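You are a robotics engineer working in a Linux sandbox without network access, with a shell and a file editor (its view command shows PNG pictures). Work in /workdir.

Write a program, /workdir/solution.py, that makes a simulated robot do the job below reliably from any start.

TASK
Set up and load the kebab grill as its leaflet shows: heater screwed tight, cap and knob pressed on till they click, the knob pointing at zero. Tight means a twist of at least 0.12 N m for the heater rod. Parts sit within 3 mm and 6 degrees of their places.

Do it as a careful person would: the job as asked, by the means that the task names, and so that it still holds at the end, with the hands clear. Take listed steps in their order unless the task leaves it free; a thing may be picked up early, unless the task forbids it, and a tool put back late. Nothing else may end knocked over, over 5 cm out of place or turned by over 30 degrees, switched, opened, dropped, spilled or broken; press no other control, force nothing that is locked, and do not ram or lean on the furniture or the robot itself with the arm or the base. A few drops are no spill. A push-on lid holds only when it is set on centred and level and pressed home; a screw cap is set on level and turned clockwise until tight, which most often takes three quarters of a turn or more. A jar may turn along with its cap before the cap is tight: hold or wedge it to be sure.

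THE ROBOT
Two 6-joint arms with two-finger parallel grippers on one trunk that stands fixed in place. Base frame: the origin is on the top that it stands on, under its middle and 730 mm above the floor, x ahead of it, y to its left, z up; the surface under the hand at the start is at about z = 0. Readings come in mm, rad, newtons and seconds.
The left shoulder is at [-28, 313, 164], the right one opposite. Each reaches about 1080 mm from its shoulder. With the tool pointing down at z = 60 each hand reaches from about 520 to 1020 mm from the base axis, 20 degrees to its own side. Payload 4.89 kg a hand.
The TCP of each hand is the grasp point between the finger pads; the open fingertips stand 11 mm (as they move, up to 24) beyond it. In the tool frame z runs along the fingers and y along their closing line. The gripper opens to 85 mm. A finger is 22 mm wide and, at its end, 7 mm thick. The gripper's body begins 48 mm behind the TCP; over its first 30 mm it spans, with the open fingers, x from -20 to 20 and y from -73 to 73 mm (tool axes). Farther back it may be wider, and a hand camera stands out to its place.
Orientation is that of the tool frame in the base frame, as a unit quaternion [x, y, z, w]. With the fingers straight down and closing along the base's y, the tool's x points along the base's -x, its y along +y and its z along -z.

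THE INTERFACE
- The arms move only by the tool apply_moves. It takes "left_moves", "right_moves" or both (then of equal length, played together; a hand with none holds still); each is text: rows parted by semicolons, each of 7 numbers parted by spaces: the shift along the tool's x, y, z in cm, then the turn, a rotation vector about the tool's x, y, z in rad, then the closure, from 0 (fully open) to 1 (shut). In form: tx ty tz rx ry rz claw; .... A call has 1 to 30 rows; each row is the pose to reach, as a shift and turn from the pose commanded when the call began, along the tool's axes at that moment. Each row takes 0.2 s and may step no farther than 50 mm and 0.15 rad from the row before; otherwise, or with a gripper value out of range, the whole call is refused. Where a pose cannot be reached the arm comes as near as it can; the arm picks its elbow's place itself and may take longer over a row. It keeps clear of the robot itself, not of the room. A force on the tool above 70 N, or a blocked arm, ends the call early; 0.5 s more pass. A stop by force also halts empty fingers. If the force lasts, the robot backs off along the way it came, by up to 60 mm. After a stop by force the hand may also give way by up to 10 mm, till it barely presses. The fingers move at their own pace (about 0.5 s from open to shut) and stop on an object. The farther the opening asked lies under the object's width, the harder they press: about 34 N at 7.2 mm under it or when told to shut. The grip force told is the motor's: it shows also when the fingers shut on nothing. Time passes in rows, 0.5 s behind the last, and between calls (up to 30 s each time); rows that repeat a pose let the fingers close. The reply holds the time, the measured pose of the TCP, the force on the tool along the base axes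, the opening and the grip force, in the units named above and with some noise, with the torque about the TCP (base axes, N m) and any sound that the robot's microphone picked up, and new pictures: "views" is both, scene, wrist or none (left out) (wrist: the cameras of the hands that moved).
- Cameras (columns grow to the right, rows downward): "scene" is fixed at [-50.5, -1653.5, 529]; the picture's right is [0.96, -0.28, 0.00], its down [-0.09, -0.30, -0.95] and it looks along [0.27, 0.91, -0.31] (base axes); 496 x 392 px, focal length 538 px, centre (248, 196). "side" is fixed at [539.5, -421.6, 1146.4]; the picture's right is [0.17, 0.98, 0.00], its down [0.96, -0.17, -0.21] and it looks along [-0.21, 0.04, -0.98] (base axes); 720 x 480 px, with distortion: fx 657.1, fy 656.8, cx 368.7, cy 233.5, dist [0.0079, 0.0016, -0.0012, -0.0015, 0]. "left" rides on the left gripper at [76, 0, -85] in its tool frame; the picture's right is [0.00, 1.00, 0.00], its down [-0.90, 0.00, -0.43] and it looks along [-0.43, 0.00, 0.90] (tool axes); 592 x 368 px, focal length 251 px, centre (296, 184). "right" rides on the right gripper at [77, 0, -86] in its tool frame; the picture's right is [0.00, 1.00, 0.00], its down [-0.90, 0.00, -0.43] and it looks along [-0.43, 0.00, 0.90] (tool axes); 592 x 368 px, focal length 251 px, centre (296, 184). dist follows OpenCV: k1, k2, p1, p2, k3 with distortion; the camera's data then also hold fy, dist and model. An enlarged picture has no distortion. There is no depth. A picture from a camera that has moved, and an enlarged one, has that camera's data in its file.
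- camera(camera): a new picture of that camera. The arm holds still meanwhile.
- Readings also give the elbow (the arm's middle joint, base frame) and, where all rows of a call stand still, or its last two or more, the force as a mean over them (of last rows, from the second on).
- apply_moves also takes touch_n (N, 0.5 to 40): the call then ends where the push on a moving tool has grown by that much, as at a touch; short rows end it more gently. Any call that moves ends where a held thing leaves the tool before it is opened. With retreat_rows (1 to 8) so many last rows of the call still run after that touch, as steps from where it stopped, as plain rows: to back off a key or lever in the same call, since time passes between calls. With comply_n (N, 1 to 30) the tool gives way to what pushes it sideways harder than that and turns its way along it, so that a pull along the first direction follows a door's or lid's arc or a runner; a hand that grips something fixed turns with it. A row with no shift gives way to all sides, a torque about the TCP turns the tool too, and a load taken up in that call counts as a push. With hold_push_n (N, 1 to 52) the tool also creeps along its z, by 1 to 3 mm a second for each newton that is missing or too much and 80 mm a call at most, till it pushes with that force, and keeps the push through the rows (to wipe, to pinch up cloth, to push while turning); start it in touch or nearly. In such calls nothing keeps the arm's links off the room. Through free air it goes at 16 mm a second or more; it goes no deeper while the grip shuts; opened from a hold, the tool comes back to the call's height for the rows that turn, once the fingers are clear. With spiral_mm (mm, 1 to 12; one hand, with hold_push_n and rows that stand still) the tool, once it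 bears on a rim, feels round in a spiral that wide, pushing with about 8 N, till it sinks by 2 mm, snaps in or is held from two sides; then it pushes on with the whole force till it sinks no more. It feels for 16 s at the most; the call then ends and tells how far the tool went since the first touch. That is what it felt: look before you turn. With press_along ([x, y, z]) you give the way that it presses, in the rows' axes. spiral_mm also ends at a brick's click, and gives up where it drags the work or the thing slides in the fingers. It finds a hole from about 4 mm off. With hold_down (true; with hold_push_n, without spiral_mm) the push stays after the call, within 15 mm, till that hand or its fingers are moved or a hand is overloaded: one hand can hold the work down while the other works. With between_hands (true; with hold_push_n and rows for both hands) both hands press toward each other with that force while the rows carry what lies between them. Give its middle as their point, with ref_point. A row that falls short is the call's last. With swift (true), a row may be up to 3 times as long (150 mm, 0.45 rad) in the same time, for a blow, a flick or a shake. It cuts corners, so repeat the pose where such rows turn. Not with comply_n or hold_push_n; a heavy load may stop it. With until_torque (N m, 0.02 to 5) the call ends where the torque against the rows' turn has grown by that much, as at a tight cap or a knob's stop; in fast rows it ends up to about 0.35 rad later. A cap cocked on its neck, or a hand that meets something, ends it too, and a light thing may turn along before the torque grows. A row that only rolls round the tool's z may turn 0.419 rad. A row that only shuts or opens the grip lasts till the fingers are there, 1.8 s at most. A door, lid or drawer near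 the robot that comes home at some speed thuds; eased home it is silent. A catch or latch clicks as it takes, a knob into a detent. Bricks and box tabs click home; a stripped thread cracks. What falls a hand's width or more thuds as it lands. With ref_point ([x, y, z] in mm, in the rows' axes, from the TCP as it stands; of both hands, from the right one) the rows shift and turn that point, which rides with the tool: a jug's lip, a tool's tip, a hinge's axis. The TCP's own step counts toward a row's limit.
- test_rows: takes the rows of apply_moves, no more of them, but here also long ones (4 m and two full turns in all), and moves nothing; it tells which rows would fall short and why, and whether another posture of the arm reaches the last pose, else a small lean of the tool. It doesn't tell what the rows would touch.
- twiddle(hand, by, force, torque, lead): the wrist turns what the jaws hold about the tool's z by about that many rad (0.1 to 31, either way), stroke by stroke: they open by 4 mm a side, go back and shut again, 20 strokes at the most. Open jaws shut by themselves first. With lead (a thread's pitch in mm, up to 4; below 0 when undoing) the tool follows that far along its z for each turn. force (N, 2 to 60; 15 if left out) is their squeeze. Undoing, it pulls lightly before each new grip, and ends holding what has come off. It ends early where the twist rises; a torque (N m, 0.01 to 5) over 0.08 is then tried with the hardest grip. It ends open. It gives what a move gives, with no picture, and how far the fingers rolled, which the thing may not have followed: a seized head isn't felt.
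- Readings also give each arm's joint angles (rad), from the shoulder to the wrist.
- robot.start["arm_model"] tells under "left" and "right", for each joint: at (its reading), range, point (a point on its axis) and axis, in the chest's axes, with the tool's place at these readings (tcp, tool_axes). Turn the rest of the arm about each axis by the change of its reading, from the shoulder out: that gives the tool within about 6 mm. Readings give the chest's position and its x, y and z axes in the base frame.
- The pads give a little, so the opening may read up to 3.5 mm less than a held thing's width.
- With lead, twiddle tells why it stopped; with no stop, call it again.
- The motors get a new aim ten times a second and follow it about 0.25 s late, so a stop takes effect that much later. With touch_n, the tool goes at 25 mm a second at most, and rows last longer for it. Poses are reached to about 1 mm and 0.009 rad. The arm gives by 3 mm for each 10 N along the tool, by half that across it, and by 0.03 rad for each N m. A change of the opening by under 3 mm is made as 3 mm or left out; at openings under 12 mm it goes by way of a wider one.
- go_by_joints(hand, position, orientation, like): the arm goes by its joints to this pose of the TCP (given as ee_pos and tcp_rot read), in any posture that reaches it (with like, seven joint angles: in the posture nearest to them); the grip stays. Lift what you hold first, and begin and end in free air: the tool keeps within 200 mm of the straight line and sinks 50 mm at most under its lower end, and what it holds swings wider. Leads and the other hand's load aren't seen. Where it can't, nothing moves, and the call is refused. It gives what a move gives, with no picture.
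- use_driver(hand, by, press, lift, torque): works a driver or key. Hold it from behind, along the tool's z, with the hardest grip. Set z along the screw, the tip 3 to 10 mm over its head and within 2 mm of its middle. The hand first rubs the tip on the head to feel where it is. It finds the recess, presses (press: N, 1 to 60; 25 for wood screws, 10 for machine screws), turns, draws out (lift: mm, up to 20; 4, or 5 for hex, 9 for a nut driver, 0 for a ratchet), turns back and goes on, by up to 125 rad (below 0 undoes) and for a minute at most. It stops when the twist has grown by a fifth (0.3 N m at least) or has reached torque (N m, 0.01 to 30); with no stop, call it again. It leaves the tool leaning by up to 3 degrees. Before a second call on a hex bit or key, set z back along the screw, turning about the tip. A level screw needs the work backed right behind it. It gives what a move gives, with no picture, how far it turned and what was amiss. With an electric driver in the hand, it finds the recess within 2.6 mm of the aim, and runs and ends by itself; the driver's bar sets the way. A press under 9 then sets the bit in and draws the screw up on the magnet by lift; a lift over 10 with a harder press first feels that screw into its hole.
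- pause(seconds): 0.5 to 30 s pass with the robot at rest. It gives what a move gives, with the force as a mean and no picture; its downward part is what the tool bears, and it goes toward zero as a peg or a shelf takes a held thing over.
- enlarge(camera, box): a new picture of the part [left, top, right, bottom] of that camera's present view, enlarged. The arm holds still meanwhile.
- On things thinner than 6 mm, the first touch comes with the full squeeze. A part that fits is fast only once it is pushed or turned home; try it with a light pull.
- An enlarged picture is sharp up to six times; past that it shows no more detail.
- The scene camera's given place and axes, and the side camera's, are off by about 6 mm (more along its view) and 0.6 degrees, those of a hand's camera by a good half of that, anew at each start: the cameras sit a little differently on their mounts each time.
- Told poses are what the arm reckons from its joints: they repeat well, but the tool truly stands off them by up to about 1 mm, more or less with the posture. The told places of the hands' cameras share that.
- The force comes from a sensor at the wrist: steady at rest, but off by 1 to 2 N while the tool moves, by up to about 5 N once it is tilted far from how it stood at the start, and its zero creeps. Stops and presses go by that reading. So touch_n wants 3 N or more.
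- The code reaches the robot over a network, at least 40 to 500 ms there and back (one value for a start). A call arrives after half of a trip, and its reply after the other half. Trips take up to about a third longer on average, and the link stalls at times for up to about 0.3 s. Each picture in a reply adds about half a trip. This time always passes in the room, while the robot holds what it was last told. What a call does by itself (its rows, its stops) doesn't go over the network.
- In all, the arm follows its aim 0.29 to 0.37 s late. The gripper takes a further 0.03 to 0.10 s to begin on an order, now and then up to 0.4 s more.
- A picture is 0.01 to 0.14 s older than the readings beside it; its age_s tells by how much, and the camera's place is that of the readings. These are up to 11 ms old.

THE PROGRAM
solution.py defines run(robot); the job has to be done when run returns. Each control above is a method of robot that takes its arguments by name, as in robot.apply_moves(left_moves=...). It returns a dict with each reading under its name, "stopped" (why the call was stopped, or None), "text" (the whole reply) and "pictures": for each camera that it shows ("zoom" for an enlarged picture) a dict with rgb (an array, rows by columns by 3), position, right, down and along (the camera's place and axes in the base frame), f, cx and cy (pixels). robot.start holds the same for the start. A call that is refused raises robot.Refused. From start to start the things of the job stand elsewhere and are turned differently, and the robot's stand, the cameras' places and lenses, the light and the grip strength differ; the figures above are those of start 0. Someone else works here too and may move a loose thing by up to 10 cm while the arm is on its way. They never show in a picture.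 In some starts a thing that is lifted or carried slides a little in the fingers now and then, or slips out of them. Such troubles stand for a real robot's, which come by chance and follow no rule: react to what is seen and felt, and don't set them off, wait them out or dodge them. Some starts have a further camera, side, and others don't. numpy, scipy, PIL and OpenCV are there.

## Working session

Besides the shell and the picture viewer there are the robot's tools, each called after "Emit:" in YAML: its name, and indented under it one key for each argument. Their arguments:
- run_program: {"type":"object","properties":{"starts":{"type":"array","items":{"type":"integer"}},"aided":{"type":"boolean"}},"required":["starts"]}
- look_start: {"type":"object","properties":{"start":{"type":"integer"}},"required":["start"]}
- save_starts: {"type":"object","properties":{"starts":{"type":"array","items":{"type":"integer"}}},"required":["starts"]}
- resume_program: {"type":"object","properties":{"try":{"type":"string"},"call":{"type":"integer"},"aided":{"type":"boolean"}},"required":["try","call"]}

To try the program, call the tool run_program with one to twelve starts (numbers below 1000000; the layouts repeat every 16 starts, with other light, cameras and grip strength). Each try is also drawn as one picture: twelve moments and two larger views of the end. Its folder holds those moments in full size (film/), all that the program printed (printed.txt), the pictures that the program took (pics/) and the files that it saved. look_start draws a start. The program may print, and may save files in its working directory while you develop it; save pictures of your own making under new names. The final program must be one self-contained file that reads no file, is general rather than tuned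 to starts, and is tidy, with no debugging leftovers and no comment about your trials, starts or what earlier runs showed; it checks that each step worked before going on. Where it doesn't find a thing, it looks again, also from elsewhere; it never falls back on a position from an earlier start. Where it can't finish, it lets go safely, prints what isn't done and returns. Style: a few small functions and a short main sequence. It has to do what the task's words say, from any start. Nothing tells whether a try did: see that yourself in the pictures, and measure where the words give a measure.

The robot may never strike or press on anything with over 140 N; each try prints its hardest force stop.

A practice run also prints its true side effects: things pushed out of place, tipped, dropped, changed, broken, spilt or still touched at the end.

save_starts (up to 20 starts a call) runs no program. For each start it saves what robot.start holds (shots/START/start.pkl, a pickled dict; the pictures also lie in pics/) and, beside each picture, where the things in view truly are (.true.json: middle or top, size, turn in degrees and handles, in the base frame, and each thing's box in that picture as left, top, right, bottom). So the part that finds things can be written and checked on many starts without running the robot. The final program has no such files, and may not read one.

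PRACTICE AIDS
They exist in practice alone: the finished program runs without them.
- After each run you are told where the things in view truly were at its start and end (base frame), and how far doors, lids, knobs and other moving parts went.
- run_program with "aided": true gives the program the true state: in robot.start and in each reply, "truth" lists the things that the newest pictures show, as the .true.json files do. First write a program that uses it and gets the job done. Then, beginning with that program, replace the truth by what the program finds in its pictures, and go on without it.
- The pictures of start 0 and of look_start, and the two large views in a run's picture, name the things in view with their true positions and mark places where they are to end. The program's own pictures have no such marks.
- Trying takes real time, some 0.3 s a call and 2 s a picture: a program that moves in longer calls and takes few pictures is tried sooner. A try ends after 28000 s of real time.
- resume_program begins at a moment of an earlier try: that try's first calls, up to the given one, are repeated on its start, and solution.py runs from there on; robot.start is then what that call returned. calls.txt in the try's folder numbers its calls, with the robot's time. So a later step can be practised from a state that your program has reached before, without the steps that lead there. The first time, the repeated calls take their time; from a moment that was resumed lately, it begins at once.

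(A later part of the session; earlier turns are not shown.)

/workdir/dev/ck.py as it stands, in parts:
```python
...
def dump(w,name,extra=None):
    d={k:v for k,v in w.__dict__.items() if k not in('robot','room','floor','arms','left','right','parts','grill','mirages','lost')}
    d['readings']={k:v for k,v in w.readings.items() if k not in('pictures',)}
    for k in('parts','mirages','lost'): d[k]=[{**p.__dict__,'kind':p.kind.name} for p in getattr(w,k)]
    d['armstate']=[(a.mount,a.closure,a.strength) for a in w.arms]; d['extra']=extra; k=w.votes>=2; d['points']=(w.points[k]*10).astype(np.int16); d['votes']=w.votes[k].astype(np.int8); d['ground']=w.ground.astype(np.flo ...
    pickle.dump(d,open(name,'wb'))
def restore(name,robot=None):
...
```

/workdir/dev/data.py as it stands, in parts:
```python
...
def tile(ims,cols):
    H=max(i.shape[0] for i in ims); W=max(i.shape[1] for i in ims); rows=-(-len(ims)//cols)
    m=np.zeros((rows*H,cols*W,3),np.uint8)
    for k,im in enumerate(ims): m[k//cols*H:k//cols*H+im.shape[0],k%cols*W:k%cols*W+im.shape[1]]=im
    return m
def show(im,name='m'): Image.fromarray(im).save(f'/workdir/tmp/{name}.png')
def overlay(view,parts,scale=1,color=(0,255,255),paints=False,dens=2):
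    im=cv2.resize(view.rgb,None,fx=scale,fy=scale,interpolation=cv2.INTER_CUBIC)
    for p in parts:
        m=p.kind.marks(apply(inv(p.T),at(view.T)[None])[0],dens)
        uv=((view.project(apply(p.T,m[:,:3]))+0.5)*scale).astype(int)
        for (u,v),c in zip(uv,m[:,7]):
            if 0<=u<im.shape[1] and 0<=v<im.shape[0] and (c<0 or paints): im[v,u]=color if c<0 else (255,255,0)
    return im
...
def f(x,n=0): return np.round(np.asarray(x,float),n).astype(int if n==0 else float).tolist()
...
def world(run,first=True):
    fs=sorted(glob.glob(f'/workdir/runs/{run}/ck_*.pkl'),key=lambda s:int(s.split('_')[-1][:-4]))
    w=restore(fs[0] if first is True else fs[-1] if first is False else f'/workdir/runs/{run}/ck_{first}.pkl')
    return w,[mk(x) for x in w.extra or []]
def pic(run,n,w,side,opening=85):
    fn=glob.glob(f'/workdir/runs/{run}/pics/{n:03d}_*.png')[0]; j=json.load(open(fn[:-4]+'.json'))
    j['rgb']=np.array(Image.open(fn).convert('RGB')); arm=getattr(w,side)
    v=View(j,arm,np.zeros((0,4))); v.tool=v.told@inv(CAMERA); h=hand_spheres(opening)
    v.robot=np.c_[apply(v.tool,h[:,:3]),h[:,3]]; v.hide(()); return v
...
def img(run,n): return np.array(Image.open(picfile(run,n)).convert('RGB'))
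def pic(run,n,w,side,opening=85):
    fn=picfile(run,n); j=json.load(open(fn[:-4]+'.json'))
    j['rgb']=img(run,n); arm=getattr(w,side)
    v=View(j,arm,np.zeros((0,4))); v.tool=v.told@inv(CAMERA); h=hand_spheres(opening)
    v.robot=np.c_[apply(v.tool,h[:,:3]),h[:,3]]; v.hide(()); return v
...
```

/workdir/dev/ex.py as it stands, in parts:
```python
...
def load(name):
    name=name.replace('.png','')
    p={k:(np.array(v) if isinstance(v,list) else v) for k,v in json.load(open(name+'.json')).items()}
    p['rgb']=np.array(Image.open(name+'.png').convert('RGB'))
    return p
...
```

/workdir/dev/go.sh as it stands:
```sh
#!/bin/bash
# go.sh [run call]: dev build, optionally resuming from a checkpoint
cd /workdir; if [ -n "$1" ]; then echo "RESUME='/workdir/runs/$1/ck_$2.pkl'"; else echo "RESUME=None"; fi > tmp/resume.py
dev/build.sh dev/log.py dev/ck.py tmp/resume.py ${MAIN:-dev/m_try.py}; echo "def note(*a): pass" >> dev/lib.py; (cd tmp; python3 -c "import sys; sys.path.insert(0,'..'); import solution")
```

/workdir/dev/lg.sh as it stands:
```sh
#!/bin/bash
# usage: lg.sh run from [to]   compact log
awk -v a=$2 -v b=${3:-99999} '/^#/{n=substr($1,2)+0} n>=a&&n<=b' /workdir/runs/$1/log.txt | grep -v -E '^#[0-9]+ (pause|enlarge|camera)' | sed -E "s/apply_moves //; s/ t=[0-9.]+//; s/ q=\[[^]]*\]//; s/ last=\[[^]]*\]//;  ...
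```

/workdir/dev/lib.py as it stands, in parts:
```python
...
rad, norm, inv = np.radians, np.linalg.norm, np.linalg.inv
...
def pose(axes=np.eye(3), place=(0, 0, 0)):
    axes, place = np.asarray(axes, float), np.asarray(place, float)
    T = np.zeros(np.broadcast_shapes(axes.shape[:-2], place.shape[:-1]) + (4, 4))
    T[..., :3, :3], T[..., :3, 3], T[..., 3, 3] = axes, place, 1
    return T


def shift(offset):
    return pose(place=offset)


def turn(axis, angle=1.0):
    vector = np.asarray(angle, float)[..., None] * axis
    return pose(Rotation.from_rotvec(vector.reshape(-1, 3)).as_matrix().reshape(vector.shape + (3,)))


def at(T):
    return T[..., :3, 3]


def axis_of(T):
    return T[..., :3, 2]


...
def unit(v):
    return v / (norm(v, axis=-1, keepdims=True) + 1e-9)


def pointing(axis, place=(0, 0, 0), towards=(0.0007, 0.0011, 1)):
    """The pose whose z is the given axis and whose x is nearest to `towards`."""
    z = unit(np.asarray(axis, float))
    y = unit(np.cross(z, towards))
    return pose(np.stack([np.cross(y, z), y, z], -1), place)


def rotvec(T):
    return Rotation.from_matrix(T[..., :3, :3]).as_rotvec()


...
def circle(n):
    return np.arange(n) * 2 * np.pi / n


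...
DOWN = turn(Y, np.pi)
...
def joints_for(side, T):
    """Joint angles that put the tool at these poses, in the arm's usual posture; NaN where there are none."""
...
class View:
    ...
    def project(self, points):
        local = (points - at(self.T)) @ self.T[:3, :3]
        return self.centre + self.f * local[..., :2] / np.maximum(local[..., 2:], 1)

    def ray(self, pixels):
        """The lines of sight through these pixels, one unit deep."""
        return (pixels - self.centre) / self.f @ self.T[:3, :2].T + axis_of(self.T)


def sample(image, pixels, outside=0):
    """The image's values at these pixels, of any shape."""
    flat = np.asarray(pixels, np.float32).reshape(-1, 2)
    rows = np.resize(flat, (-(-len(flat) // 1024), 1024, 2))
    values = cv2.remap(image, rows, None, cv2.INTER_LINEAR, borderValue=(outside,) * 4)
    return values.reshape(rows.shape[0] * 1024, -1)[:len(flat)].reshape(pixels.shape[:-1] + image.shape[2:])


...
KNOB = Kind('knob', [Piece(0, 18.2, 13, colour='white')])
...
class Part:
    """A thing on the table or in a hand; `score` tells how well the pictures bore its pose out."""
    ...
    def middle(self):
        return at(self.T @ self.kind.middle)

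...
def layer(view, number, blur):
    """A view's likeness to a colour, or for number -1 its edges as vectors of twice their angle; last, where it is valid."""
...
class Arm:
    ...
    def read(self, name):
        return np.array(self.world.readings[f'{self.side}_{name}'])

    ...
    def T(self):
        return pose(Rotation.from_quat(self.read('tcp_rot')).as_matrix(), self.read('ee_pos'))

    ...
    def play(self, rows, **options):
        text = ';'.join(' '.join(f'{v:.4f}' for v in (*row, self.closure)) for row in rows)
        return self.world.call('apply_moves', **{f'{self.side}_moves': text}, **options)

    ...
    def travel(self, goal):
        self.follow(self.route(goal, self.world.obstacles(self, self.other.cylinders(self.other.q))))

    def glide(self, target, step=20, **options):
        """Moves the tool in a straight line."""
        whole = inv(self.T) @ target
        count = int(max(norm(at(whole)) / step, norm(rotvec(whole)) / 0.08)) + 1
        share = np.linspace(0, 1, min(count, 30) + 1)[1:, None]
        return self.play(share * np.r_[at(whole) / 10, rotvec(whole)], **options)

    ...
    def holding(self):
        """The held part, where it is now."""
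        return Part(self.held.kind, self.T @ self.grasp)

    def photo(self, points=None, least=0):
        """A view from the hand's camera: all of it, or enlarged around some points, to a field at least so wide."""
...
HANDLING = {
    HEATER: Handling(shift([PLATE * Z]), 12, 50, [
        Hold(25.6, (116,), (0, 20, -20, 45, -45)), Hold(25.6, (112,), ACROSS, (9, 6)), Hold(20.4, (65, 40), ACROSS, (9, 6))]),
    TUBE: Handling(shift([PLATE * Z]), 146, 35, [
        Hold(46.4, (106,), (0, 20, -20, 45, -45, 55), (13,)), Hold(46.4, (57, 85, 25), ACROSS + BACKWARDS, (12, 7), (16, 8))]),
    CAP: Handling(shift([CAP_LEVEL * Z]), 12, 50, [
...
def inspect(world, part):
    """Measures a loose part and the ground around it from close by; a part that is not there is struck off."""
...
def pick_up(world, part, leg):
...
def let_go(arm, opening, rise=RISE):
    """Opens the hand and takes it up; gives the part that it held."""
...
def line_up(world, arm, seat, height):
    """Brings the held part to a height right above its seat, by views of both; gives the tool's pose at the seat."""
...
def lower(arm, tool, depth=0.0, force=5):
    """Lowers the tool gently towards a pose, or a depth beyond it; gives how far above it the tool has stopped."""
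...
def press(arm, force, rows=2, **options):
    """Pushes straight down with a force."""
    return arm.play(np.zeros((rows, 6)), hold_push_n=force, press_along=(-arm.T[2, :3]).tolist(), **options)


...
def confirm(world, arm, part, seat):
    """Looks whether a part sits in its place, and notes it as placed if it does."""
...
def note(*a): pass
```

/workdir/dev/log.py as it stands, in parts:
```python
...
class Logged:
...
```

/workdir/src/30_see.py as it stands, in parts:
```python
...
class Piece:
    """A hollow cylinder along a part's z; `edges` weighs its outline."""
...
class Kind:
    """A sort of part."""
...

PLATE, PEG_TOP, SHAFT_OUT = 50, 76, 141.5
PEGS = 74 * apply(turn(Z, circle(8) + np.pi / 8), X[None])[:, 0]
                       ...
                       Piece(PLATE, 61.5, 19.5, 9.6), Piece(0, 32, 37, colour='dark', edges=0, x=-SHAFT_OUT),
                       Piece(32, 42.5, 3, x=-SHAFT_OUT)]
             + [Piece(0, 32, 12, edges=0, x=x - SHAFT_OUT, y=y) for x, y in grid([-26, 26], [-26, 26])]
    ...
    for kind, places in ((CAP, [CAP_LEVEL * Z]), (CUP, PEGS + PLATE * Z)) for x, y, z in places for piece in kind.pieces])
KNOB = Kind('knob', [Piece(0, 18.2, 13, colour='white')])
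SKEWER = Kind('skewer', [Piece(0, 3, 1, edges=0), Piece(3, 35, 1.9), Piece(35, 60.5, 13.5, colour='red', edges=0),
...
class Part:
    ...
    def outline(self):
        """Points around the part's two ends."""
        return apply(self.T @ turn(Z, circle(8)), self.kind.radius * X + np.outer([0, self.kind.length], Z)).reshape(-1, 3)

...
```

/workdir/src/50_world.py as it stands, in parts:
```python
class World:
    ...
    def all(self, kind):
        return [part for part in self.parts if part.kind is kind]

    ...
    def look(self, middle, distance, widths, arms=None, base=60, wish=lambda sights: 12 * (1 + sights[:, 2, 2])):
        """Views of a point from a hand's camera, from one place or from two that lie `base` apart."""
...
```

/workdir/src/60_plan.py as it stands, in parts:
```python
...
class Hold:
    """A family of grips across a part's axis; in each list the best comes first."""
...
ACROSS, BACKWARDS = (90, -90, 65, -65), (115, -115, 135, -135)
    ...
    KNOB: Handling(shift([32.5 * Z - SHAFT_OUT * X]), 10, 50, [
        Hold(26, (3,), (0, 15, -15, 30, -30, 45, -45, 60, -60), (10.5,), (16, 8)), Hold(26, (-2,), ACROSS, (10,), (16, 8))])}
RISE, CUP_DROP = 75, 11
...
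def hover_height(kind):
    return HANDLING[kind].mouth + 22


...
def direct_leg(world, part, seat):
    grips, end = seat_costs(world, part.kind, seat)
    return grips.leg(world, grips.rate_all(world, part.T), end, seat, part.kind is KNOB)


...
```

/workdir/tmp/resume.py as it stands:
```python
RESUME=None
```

View /workdir/tmp/m.png

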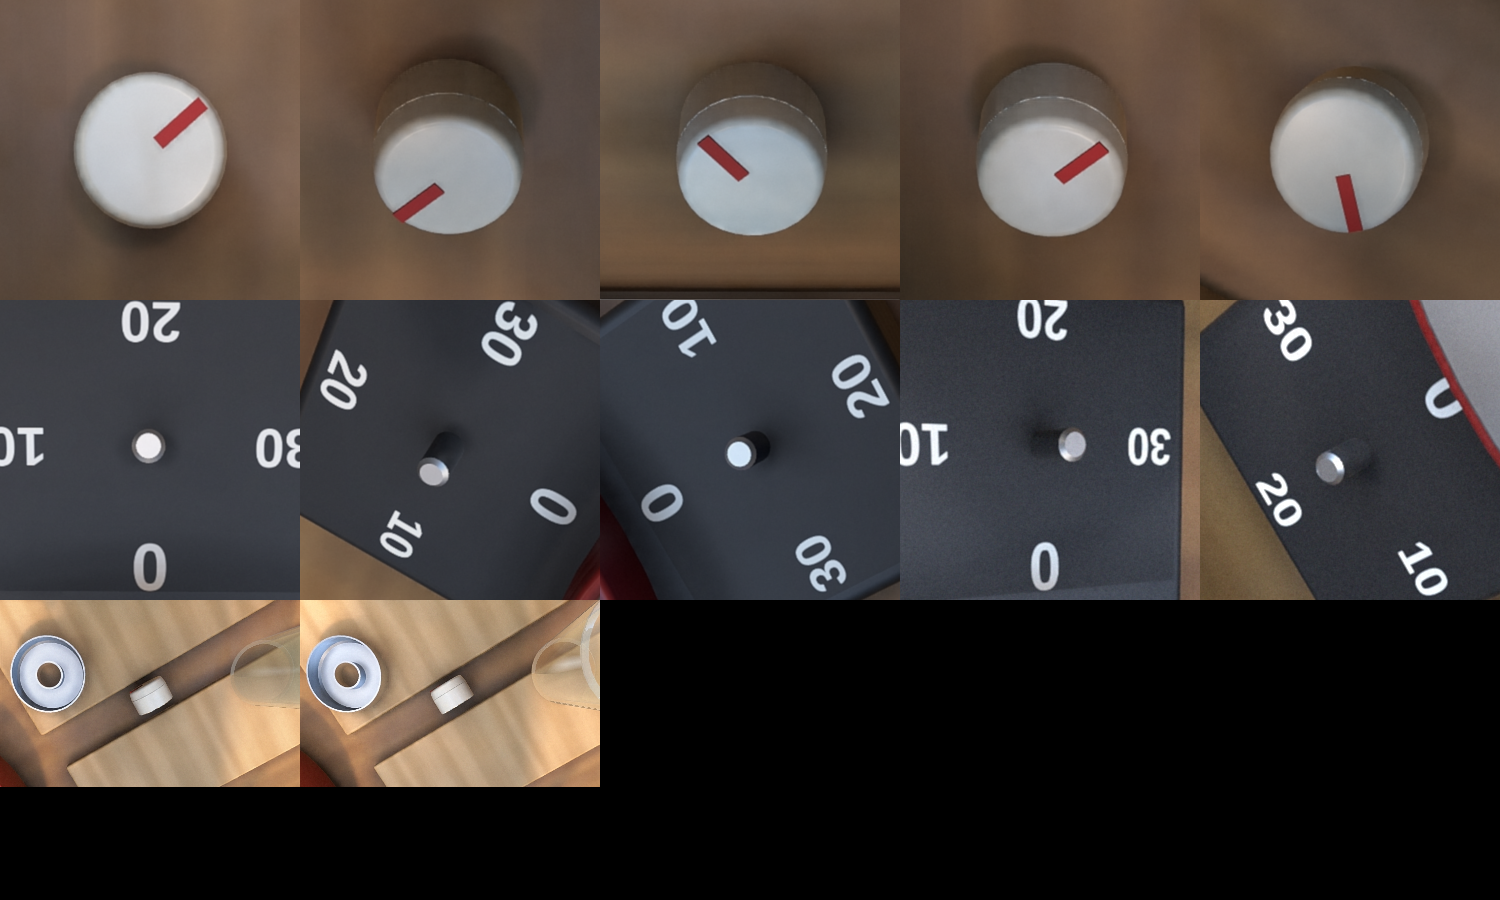

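```bash
cd /workdir/dev; cat > _a.py <<'E'
from why import *
d=load('028_start2'); w,_=world('028_start2',False); k=w.all(KNOB)[0]; V=d['knob']
# ring fits: (z, r) score map, with xy refined per view
def ringscore(c,z,r,views,sig=0.9):
    tot=0
    for v in views:
        a=circle(120); P=c+np.c_[r*np.cos(a),r*np.sin(a),z+0*a]; W=np.c_[-np.sin(a),np.cos(a),0*a]
        u,vv=unit(v.project(P+W)-v.project(P)).T; val=sample(layer(v,-1,sig),v.project(P))
        tot+=np.mean(val[:,0]*(vv*vv-u*u)+val[:,1]*(-2*u*vv))
    return tot/len(views)
from scipy.optimize import minimize
c=at(k.T)*(1,1,0)
best=minimize(lambda p:-ringscore(c+[p[0],p[1],0],p[2],p[3],V,2),[0,0,17,13.5],method='Nelder-Mead',options=dict(initial_simplex=np.array([0,0,17,13.5])+np.vstack([np.zeros(4),np.eye(4)*1.])))
print(best.x,best.fun); c=c+[*best.x[:2],0]
zs=np.arange(22,-3,-0.25); rs=np.arange(10,16,0.1)
M=np.array([[ringscore(c,z,r,V[1:]) for r in rs] for z in zs])
mx=(M==ndimage.maximum_filter(M,7))&(M>0.08)
for i,j in zip(*np.nonzero(mx)): print(zs[i],round(rs[j],1),round(M[i,j],2))
# mark centre by triangulation of red blob
A=[];b=[]
for v in V:
    m=(v.rgb[...,0].astype(int)-v.rgb[...,1]>60)&(v.rgb[...,0]>1.9*v.rgb[...,1].astype(float)); u=v.project(k.middle[None])[0]; yy,xx=np.nonzero(m); s=np.hypot(xx-u[0],yy-u[1])<110
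    r=unit(v.ray(np.array([xx[s].mean(),yy[s].mean()]))); Pm=np.eye(3)-np.outer(r,r); A.append(Pm); b.append(Pm@at(v.T))
print('mark',np.linalg.lstsq(np.vstack(A),np.concatenate(b),rcond=None)[0]-c)
S=d['shaft']; c=at(w.grill.T@HANDLING[KNOB].seats[0])*(1,1,0)
for vs in (S[:3],S[3:],S):
  best=minimize(lambda p:-ringscore(c+[p[0],p[1],0],p[2],p[3],vs,2),[0,0,42,2.5],method='Nelder-Mead',options=dict(initial_simplex=np.array([0,0,42,2.5])+np.vstack([np.zeros(4),np.eye(4)*1.])))
  print([v.side for v in vs],best.x,best.fun)
print(f(at(w.grill.T),1),np.degrees(rotvec(w.grill.T)))
E
python3 _a.py
```

```text
[-0.15  0.15 18.03 13.02] -0.6071808549620421
18.0 13.1 0.68
12.75 14.2 0.38
9.25 15.8 0.12
5.5 10.0 0.15
4.75 15.9 0.15
1.5 14.1 0.21
mark [-5.45 -4.77 19.25]
['left', 'left', 'left'] [-0.53 -0.25 40.7   2.75] -0.6140595190318663
['right', 'right'] [-0.74 -0.64 40.12  2.99] -0.4898839779186773
['left', 'left', 'left', 'right', 'right'] [-0.61 -0.52 40.23  2.86] -0.5423770842092519
[374.9, -395.7, 0.0] [ 0.    0.   -0.24]
```

```bash
cd /workdir; python3 - <<'E'
p='src/30_see.py'; s=open(p).read()
s=s.replace("KNOB = Kind('knob', [Piece(0, 18.2, 13, colour='white')])","KNOB = Kind('knob', [Piece(0, 12.3, 14, 3, edges=0.5), Piece(12.3, 17, 14, edges=0), Piece(17, 18, 13.2, colour='white')])")
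s=s.replace("Piece(32, 42.5, 3, x=-SHAFT_OUT)","Piece(32, 41.3, 3, x=-SHAFT_OUT)").replace("50, 76, 141.5","50, 76, 142")
open(p,'w').write(s)
p='src/60_plan.py'; s=open(p).read()
s=s.replace("Hold(26, (3,), (0, 15, -15, 30, -30, 45, -45, 60, -60), (10.5,), (16, 8)), Hold(26, (-2,), ACROSS, (10,), (16, 8))","Hold(28, (4,), (0, 15, -15, 30, -30, 45, -45, 60, -60), (10.5,), (16, 8)), Hold(28, (-2,), ACROSS, (10, 6, 3), (16, 8))")
open(p,'w').write(s)
E
cat > dev/m_x.py <<'E'

import time,os,traceback
def run(robot):
    r=Logged(robot); w=restore(RESUME,r)
    try:
        k=w.all(KNOB)[0]; inspect(w,k); seat=HANDLING[KNOB].seats[0]
        leg=direct_leg(w,k,w.grill.T@seat); arm=leg.arm; note(leg.cost,axis_of(leg.grip))
        pick_up(w,k,leg); arm.travel(joints_for(arm.side,shift(hover_height(KNOB)*Z)@leg.goal@leg.grip))
        tool=line_up(w,arm,seat,17); note('tool',at(tool))
        dump(w,f'ck_{r.n}.pkl'); print(r.n)
        note('gap',lower(arm,tool,2))
        for force in (10,20,30,40,48):
            press(arm,force,6); note('gap',force,at(arm.T)-at(tool))
        press(arm,2); note('gap',at(arm.T)-at(tool))
        view=arm.photo(arm.holding().outline(),100)
        arm.play(np.outer([0.05,0.1,0.15,0.2],np.eye(6)[5]),until_torque=0.15)
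        arm.play(np.outer([-0.05,-0.1,-0.15,-0.2],np.eye(6)[5]),until_torque=0.15)
        here=arm.T; arm.glide(shift(4*Z)@here,1,touch_n=4); arm.glide(here)
        let_go(arm,44,60); confirm(w,arm,k,seat)
        for t in (1,2,3):
            wanted=axis_of(turn(Z,1.57*t)@turn(Y,0.63)@DOWN)
            w.look(k.middle,190,[110],base=0,wish=lambda s:60*(1-axis_of(s)@wanted))
        print(r.n)
    except Exception: print(traceback.format_exc()[-400:])
E
MAIN=dev/m_x.py dev/go.sh 028_start2 131
```

```text
(no output)
```

Emit:
resume_program:
  try: "028_start2"
  call: 131

```text
start 2: the program ran to its end; ended at 456 s after 63 calls; force stops 0; side effects: none; picture: runs/029_start2/film.png
truly, at the start (base frame, mm): grill base middle [343.0, -395.0, 38.0], turned -90.0 degrees; drip cup middle [527.0, -42.0, 9.0], turned -68.0 degrees; lamb skewer middle [403.0, -654.0, 15.0], turned -58.0 degrees; drip cup middle [318.0, -211.0, 19.0], turned 171.0 degrees; lamb skewer middle [352.0, -853.0, 15.0], turned 175.0 degrees; drip cup middle [163.0, -201.0, 9.0], turned -67.0 degrees; lamb skewer middle [227.0, -607.0, 29.0], turned 75.0 degrees; drip cup middle [73.0, -84.0, 9.0], turned 143.0 degrees; lamb skewer middle [148.0, -593.0, 15.0], turned -30.0 degrees; drip cup middle [237.0, -82.0, 19.0], turned 90.0 degrees; lamb skewer middle [401.0, -609.0, 15.0], turned -71.0 degrees; drip cup middle [444.0, 95.0, 9.0], turned 4.0 degrees; lamb skewer middle [153.0, -752.0, 15.0], turned -143.0 degrees; drip cup middle [181.0, 15.0, 14.0], turned 4.0 degrees; lamb skewer middle [163.0, -819.0, 15.0], turned 59.0 degrees; drip cup middle [313.0, -11.0, 19.0], turned 90.0 degrees
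truly, at the end (base frame, mm): grill base middle [343.0, -395.0, 38.0], turned -90.0 degrees; drip cup middle [527.0, -42.0, 9.0], turned -68.0 degrees; lamb skewer middle [403.0, -654.0, 15.0], turned -58.0 degrees; drip cup middle [318.0, -211.0, 19.0], turned 171.0 degrees; lamb skewer middle [352.0, -853.0, 15.0], turned 175.0 degrees; drip cup middle [163.0, -201.0, 9.0], turned -67.0 degrees; lamb skewer middle [227.0, -607.0, 29.0], turned 75.0 degrees; drip cup middle [73.0, -84.0, 9.0], turned 143.0 degrees; lamb skewer middle [148.0, -593.0, 15.0], turned -30.0 degrees; drip cup middle [237.0, -82.0, 19.0], turned 90.0 degrees; lamb skewer middle [401.0, -609.0, 15.0], turned -71.0 degrees; drip cup middle [444.0, 95.0, 9.0], turned 4.0 degrees; lamb skewer middle [153.0, -752.0, 15.0], turned -143.0 degrees; drip cup middle [181.0, 15.0, 14.0], turned 4.0 degrees; lamb skewer middle [163.0, -819.0, 15.0], turned 59.0 degrees; drip cup middle [313.0, -11.0, 19.0], turned 90.0 degrees
32
63
```

```bash
cd /workdir; cat > dev/c.sh <<'E'
#!/bin/bash
W=${W:-600} /workdir/dev/lg.sh "$@" | sed -E "s/,'press_along': \[[^]]*\]//; s/\{'touch_n': ([0-9]+)\}/T\1/; s/the force on the tool changed.*/TOUCH/; s/; the commanded pose.*//; s/stopped in row ([0-9]+) \([a-z ]*\)/stop\1/; s/ hardest press of base.*//" | cut -c1-${C:-190}
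E
chmod +x dev/c.sh; dev/c.sh 029_start2 0 | grep -v -E '^#[0-9]+ (left|right)  rows=([5-9]|[1-3][0-9]) '
```

```text
#4 right  rows=4 p=[490.1,-303.9,159.3] F=[0.2,0.2,0.8] M=[-0.04,0.07,0.03] o=84.7 g=0.0
z -0.27
inspect knob [490.62,-243.74,0.0] [0.0,0.0,1.0] 0.73 moved 0.65
3.49 [-0.25,-0.07,-0.97]
#9 left  rows=1 p=[195.6,298.0,658.3] F=[0.4,0.0,-0.6] M=[0.05,0.05,0.01] o=43.5 g=0.1
check knob 0.4 [-0.07,1.14,0.0]
#14 left T6 rows=11 p=[487.3,-247.7,49.0] F=[-0.5,0.3,-0.8] M=[0.03,-0.05,-0.02] o=43.5 g=0.0
#15 left T4 rows=10 p=[486.3,-247.6,29.1] F=[-0.4,0.7,-0.6] M=[-0.04,-0.05,-0.01] o=43.5 g=0.1
#16 left  rows=1 p=[486.3,-247.5,29.1] F=[-0.4,0.5,-0.4] M=[-0.01,-0.04,-0.01] o=32.9 g=0.0
#17 left  rows=1 p=[486.3,-247.5,29.1] F=[-0.3,0.5,-0.6] M=[-0.02,-0.03,0.0] o=29.6 g=0.0
#18 left  rows=1 p=[486.3,-247.6,29.2] F=[-0.2,0.5,-0.4] M=[0.0,-0.02,0.0] o=27.6 g=51.6
#19 left  rows=4 p=[486.2,-247.7,44.3] F=[-0.5,0.6,-1.3] M=[0.01,-0.07,-0.03] o=27.6 g=52.1
#20 left  rows=4 p=[487.1,-247.6,103.7] F=[-0.7,0.4,-1.3] M=[0.03,-0.12,-0.03] o=27.6 g=52.1
#21 left  rows=4 p=[487.1,-247.4,155.2] F=[0.0,0.4,-1.2] M=[0.02,-0.01,-0.04] o=27.6 g=52.1
#24 left  rows=4 p=[238.9,-392.9,93.9] F=[0.1,-0.5,0.4] M=[0.08,-0.02,-0.01] o=27.6 g=52.4
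  hand 0.04 [-1.21,0.02,-0.01] [-0.01,-0.01,-0.0]
  hand 0.19 [-9.24,1.43,34.02] [-0.05,-8.23,0.2]
line_up knob grill 0.36 [-0.07,0.15,0.0]
#27 left T8 rows=4 p=[247.2,-390.9,112.3] F=[-0.1,-0.3,-0.4] M=[0.04,-0.02,0.0] o=27.6 g=51.5
#28 left T8 rows=1 p=[247.5,-390.3,112.2] F=[0.3,-0.2,-0.6] M=[0.03,0.04,0.01] o=27.6 g=51.9
  hand 0.18 [0.43,-1.08,0.02] [0.02,0.05,0.02]
  hand 0.21 [-7.31,-0.79,-0.54] [0.06,-18.79,0.07]
line_up knob grill 0.37 [-0.16,0.21,0.0]
#31 left T8 rows=1 p=[247.2,-390.9,112.1] F=[0.2,0.1,-0.2] M=[0.01,0.02,0.0] o=27.6 g=51.8
#32 left T8 rows=1 p=[247.2,-390.8,112.1] F=[-0.1,-0.3,-0.5] M=[0.05,-0.02,0.01] o=27.6 g=51.9
tool [247.19,-391.0,95.07]
#33 left T5 rows=10 p=[247.0,-391.3,92.8] F=[0.4,-0.3,0.1] M=[0.06,0.04,0.02] o=27.6 g=51.2
gap -2.27
#34 left {'hold_push_n': 10} rows=6 p=[248.0,-391.7,72.1] F=[0.8,2.4,8.4] M=[0.08,0.11,-0.02] o=27.6 g=51.5
gap 10 [0.81,-0.7,-22.97]
#35 left {'hold_push_n': 20} rows=6 p=[250.6,-391.4,63.2] F=[6.2,3.2,12.9] M=[0.02,0.02,0.0] o=27.6 g=50.7
gap 20 [3.41,-0.4,-31.87]
#36 left {'hold_push_n': 30} rows=6 p=[250.8,-391.2,62.1] F=[4.1,6.7,28.9] M=[0.16,0.05,0.01] o=27.6 g=50.8
gap 30 [3.61,-0.2,-32.97]
#37 left {'hold_push_n': 40} rows=6 p=[249.8,-391.2,57.0] F=[2.5,9.5,38.1] M=[0.27,0.12,-0.02] o=27.6 g=50.6
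gap 40 [2.61,-0.2,-38.07]
#38 left {'hold_push_n': 48} rows=6 p=[249.3,-392.1,53.9] F=[1.8,2.1,46.9] M=[0.91,-0.18,-0.05] o=27.6 g=49.9
gap 48 [2.11,-1.1,-41.17]
#39 left {'hold_push_n': 2} rows=2 p=[249.4,-392.1,54.1] F=[5.0,-2.1,11.2] M=[0.11,-0.2,-0.02] o=27.6 g=49.6
gap [2.21,-1.1,-40.97]
#42 left {'until_torque': 0.15} rows=4 p=[248.4,-392.1,54.4] F=[1.1,1.8,13.4] M=[0.16,0.17,0.06] o=27.6 g=50.1
#43 left {'until_torque': 0.15} rows=4 p=[249.4,-391.4,56.3] F=[2.4,0.7,3.3] M=[0.01,0.12,-0.01] o=27.6 g=50.1 | stop4: the torque grew by the amount asked
#44 left T4 rows=4 p=[248.4,-391.5,57.8] F=[0.0,0.0,-0.7] M=[0.01,0.0,0.02] o=27.6 g=50.3
#45 left  rows=1 p=[250.0,-392.0,56.2] F=[0.4,0.2,-0.2] M=[-0.01,0.05,0.01] o=27.6 g=49.2
#46 left  rows=1 p=[250.1,-392.0,56.1] F=[-0.1,0.0,-0.3] M=[0.03,-0.03,0.01] o=43.5 g=0.0
confirm knob 0.02 [0.16,0.01,0.19] [-1.63,-0.7,0.0]
mark None
#50 left  rows=1 p=[249.1,-391.3,116.4] F=[0.1,-0.4,-0.3] M=[0.08,0.02,-0.02] o=85.1 g=0.0
#55 left  rows=4 p=[230.2,-349.0,132.3] F=[0.1,-0.9,-1.4] M=[0.11,-0.06,0.0] o=85.1 g=0.0
```

```bash
cd /workdir/dev; cat > _a.py <<'E'
from why import *
run='029_start2'
ims=[img(run,n) for n in (13,26,30,41,49,53,58,63)]
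show(tile([cv2.resize(i,None,fx=0.75,fy=0.75) for i in ims],3))
E
python3 _a.py
```

```text
(no output)
```

View /workdir/tmp/m.png

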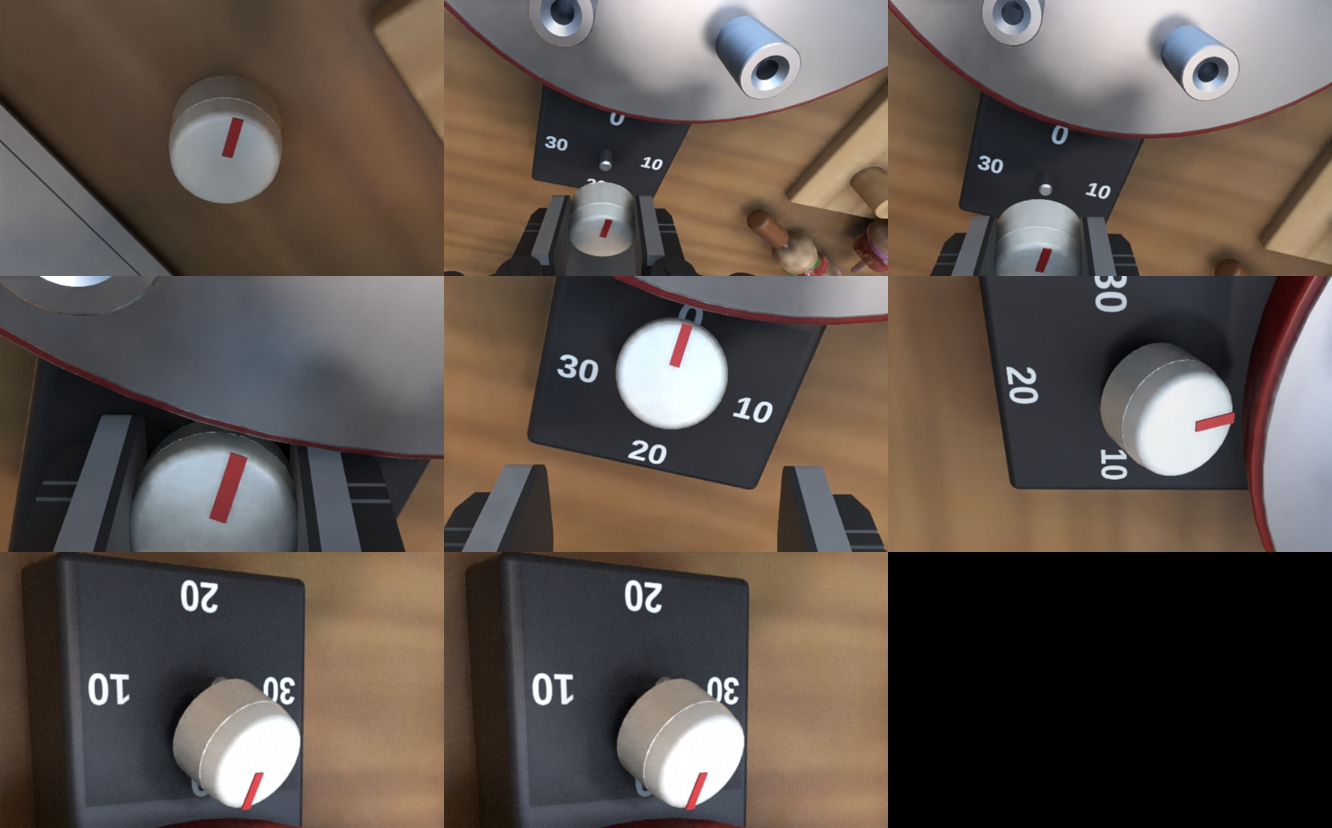

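```bash
cd /workdir/dev; cat > _a.py <<'E'
from why import *
run='029_start2'; w,_=world(run,False); 
k=Part(KNOB,shift([490.55,-242.6,0]))
v0=pic(run,13,w,'left',43.5)
tool0=v0.tool.copy(); tool0[:3,3]=[486.3,-247.6,29.2]
grasp=inv(tool0)@k.T; grasp=pointing(axis_of(grasp)*(1,0,1),at(grasp)*(1,0,1),grasp[:3,0]); print(f(at(grasp),1),f(axis_of(grasp),2))
v=pic(run,26,w,'left',27.6); h=Part(KNOB,v.tool@grasp)
def dark(v,im,s):
    m=cv2.resize(v.hidden,None,fx=s,fy=s,interpolation=0)>0; im=im.copy(); im[m]=im[m]*0.6+np.array([60,0,0]); return im
a=dark(v,overlay(v,[h],3,paints=True),3); u=(v.project(h.middle[None])[0]*3).astype(int)
b=overlay(v0,[k],2,paints=True); u0=(v0.project(k.middle[None])[0]*2).astype(int)
show(tile([a[u[1]-300:u[1]+300,u[0]-350:u[0]+350],b[u0[1]-300:u0[1]+300,u0[0]-300:u0[0]+300]],2))
E
python3 _a.py
```

```text
[1.3, -0.0, 29.9] [-0.26, -0.0, -0.97]
```

View /workdir/tmp/m.png

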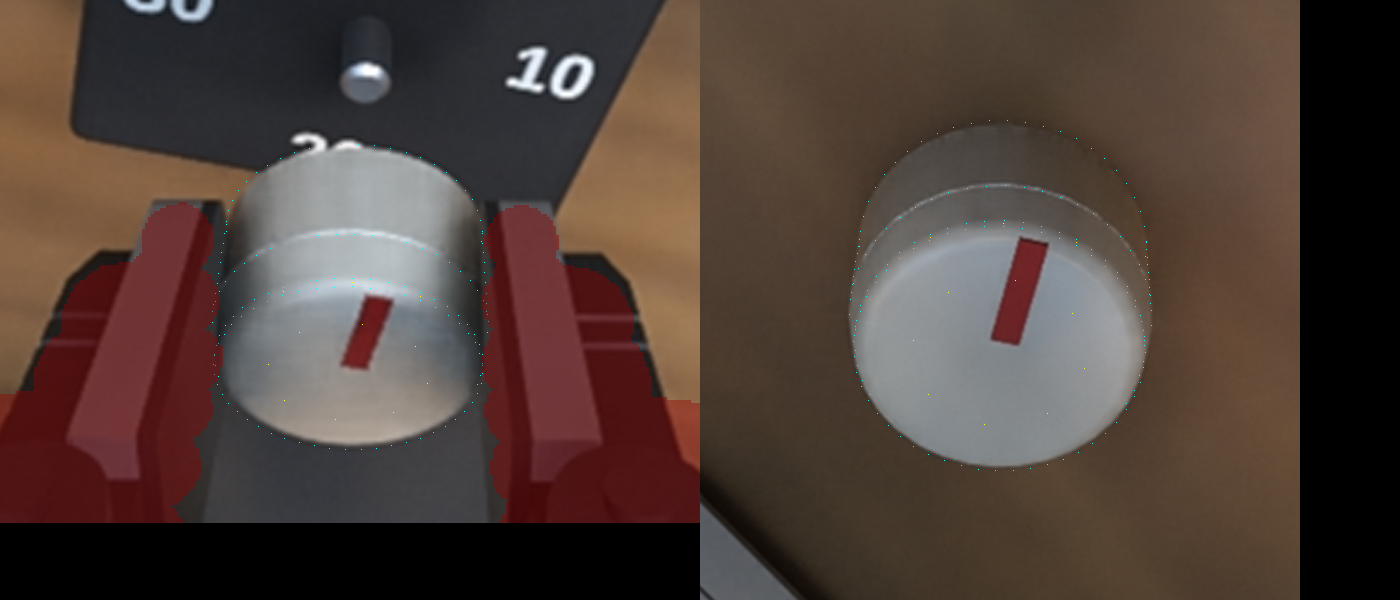

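```bash
cd /workdir; cat > solution.py <<'E'
import numpy as np
def run(robot):
    s=robot.start
    side=max(('left','right'),key=lambda k:s[k+'_gripper_force'])
    r=robot.camera(camera=side); p=np.array(s[side+'_ee_pos'])
    print(side,p,s[side+'_tcp_rot'],s[side+'_opening'])
    t=r['truth']; t=t if isinstance(t,list) else sum((v if isinstance(v,list) else v['things'] for v in t.values()),[])
    t=sorted(t,key=lambda t:np.linalg.norm(np.array(t['centre'])-p))[:2]; print([{k:v for k,v in x.items() if k!='box'} for x in t])
    robot.enlarge(camera=side,box=[148,60,444,244]); robot.enlarge(camera=side,box=[148,160,444,344])
E
```

```text
(no output)
```

Emit:
resume_program:
  try: "027_start0"
  call: 726
  aided: true

```text
start 0: the program ran to its end; ended at 1670 s after 3 calls; force stops 0; side effects: grill skewer3 is still touched; picture: runs/030_start0/film.png
truly, at the start (base frame, mm): grill base middle [333.0, -430.0, 38.0], turned -92.0 degrees; drip cup middle [240.0, -243.0, 19.0], turned 90.0 degrees; lamb skewer middle [145.0, -753.0, 17.0], turned 135.0 degrees; drip cup middle [481.0, 47.0, 9.0], turned 11.0 degrees; lamb skewer middle [357.0, -692.0, 16.0], turned -149.0 degrees; drip cup middle [41.0, -205.0, 9.0], turned 142.0 degrees; lamb skewer middle [225.0, -494.0, 35.0], turned -116.0 degrees; drip cup middle [320.0, -188.0, 19.0], turned -97.0 degrees; lamb skewer middle [254.0, -531.0, 40.0], turned 6.0 degrees; drip cup middle [240.0, -100.0, 19.0], turned 90.0 degrees; lamb skewer middle [168.0, -674.0, 22.0], turned 126.0 degrees; drip cup middle [316.0, -101.0, 19.0], turned 90.0 degrees; lamb skewer middle [473.0, -596.0, 15.0], turned -34.0 degrees; drip cup middle [155.0, -206.0, 9.0], turned 5.0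 degrees; lamb skewer middle [143.0, -564.0, 15.0], turned 25.0 degrees; drip cup middle [218.0, -24.0, 19.0], turned -119.0 degrees
truly, at the end (base frame, mm): grill base middle [334.0, -427.0, 38.0], turned -91.0 degrees; drip cup middle [434.0, -457.0, 59.0], turned 38.0 degrees; lamb skewer middle [145.0, -753.0, 17.0], turned 135.0 degrees; drip cup middle [299.0, -398.0, 59.0], turned -92.0 degrees; lamb skewer middle [549.0, 26.0, 15.0], turned -90.0 degrees; drip cup middle [340.0, -359.0, 59.0], turned -127.0 degrees; lamb skewer middle [490.0, -72.0, 17.0], turned 114.0 degrees; drip cup middle [435.0, -401.0, 59.0], turned 178.0 degrees; lamb skewer middle [433.0, -459.0, 183.0], turned -99.0 degrees; drip cup middle [337.0, -495.0, 59.0], turned 109.0 degrees; lamb skewer middle [436.0, -401.0, 139.0], turned -18.0 degrees; drip cup middle [396.0, -360.0, 59.0], turned 13.0 degrees; lamb skewer middle [100.0, -129.0, 15.0], turned -1.0 degrees; drip cup middle [394.0, -497.0, 59.0], turned -153.0 degrees; lamb skewer middle [268.0, -942.0, 27.0], turned 123.0 degrees; drip cup middle [298.0, -455.0, 59.0], turned -15.0 degrees
right [ 433.6 -442.1  267.8] [0.672, 0.657, -0.244, 0.239] 15.6
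[{'name': 'lamb skewer', 'centre': [433.0, -459.0, 183.0], 'size': [31.0, 29.0, 178.0], 'yaw': -99.0, 'tilt': 3, 'foot_top_z': [93.0, 272.0]}, {'name': 'lamb skewer', 'centre': [436.0, -401.0, 139.0], 'size': [31.0, 29.0, 178.0], 'yaw': -18.0, 'tilt': 0, 'foot_top_z': [50.0, 228.0]}]
```

Emit:
resume_program:
  try: "027_start5"
  call: 551
  aided: true

```text
start 5: the program ran to its end; ended at 1276 s after 3 calls; force stops 0; side effects: grill cup3 is still touched; picture: runs/031_start5/film.png
truly, at the start (base frame, mm): grill base middle [336.0, -399.0, 38.0], turned -89.0 degrees; drip cup middle [237.0, -225.0, 19.0], turned 90.0 degrees; lamb skewer middle [401.0, -579.0, 15.0], turned 82.0 degrees; drip cup middle [528.0, -88.0, 9.0], turned 102.0 degrees; lamb skewer middle [308.0, -605.0, 31.0], turned -107.0 degrees; drip cup middle [237.0, -154.0, 19.0], turned 90.0 degrees; lamb skewer middle [389.0, -650.0, 16.0], turned -55.0 degrees; drip cup middle [109.0, -307.0, 9.0], turned -160.0 degrees; lamb skewer middle [207.0, -717.0, 25.0], turned -179.0 degrees; drip cup middle [306.0, -27.0, 19.0], turned 41.0 degrees; lamb skewer middle [165.0, -542.0, 15.0], turned -22.0 degrees; drip cup middle [138.0, -210.0, 9.0], turned 97.0 degrees; lamb skewer middle [276.0, -724.0, 51.0], turned 138.0 degrees; drip cup middle [15.0, -115.0, 9.0], turned 107.0 degrees; lamb skewer middle [223.0, -529.0, 23.0], turned -35.0 degrees; drip cup middle [420.0, 70.0, 9.0], turned -75.0 degrees
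truly, at the end (base frame, mm): grill base middle [338.0, -398.0, 38.0], turned -89.0 degrees; drip cup middle [439.0, -425.0, 59.0], turned 16.0 degrees; lamb skewer middle [401.0, -579.0, 15.0], turned 82.0 degrees; drip cup middle [398.0, -329.0, 59.0], turned -28.0 degrees; lamb skewer middle [308.0, -605.0, 31.0], turned -107.0 degrees; drip cup middle [439.0, -369.0, 59.0], turned 61.0 degrees; lamb skewer middle [389.0, -650.0, 16.0], turned -55.0 degrees; drip cup middle [302.0, -368.0, 105.0], turned -118.0 degrees; lamb skewer middle [207.0, -717.0, 25.0], turned -179.0 degrees; drip cup middle [343.0, -467.0, 59.0], turned 116.0 degrees; lamb skewer middle [165.0, -542.0, 15.0], turned -22.0 degrees; drip cup middle [400.0, -466.0, 59.0], turned -105.0 degrees; lamb skewer middle [276.0, -724.0, 51.0], turned 138.0 degrees; drip cup middle [304.0, -427.0, 59.0], turned -26.0 degrees; lamb skewer middle [223.0, -529.0, 23.0], turned -35.0 degrees; drip cup middle [342.0, -330.0, 59.0], turned 153.0 degrees
left [ 299.7 -360.5  128.5] [0.583, 0.77, -0.155, 0.207] 50.4
[{'name': 'drip cup', 'centre': [302.0, -368.0, 105.0], 'size': [52.0, 52.0, 17.0], 'yaw': -118.0, 'tilt': 19, 'foot_top_z': [86.0, 125.0]}, {'name': 'drip cup', 'centre': [342.0, -330.0, 59.0], 'size': [52.0, 52.0, 17.0], 'yaw': 153.0, 'tilt': 0, 'foot_top_z': [50.0, 67.0]}]
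```

```bash
cd /workdir/dev; cat > _a.py <<'E'
from why import *
ims=[]
for run in sorted(glob.glob('/workdir/runs/03[01]_*')):
    fs=sorted(glob.glob(run+'/pics/*.png'),key=lambda s:int(s.split('/')[-1].split('_')[0]))[-3:]; print(fs)
    ims+=[cv2.resize(np.array(Image.open(x).convert('RGB')),None,fx=0.85,fy=0.85) for x in fs]
show(tile(ims,3))
E
python3 _a.py
```

```text
['/workdir/runs/030_start0/pics/781_right.png', '/workdir/runs/030_start0/pics/782_zoom.png', '/workdir/runs/030_start0/pics/783_zoom.png']
['/workdir/runs/031_start5/pics/599_left.png', '/workdir/runs/031_start5/pics/600_zoom.png', '/workdir/runs/031_start5/pics/601_zoom.png']
```

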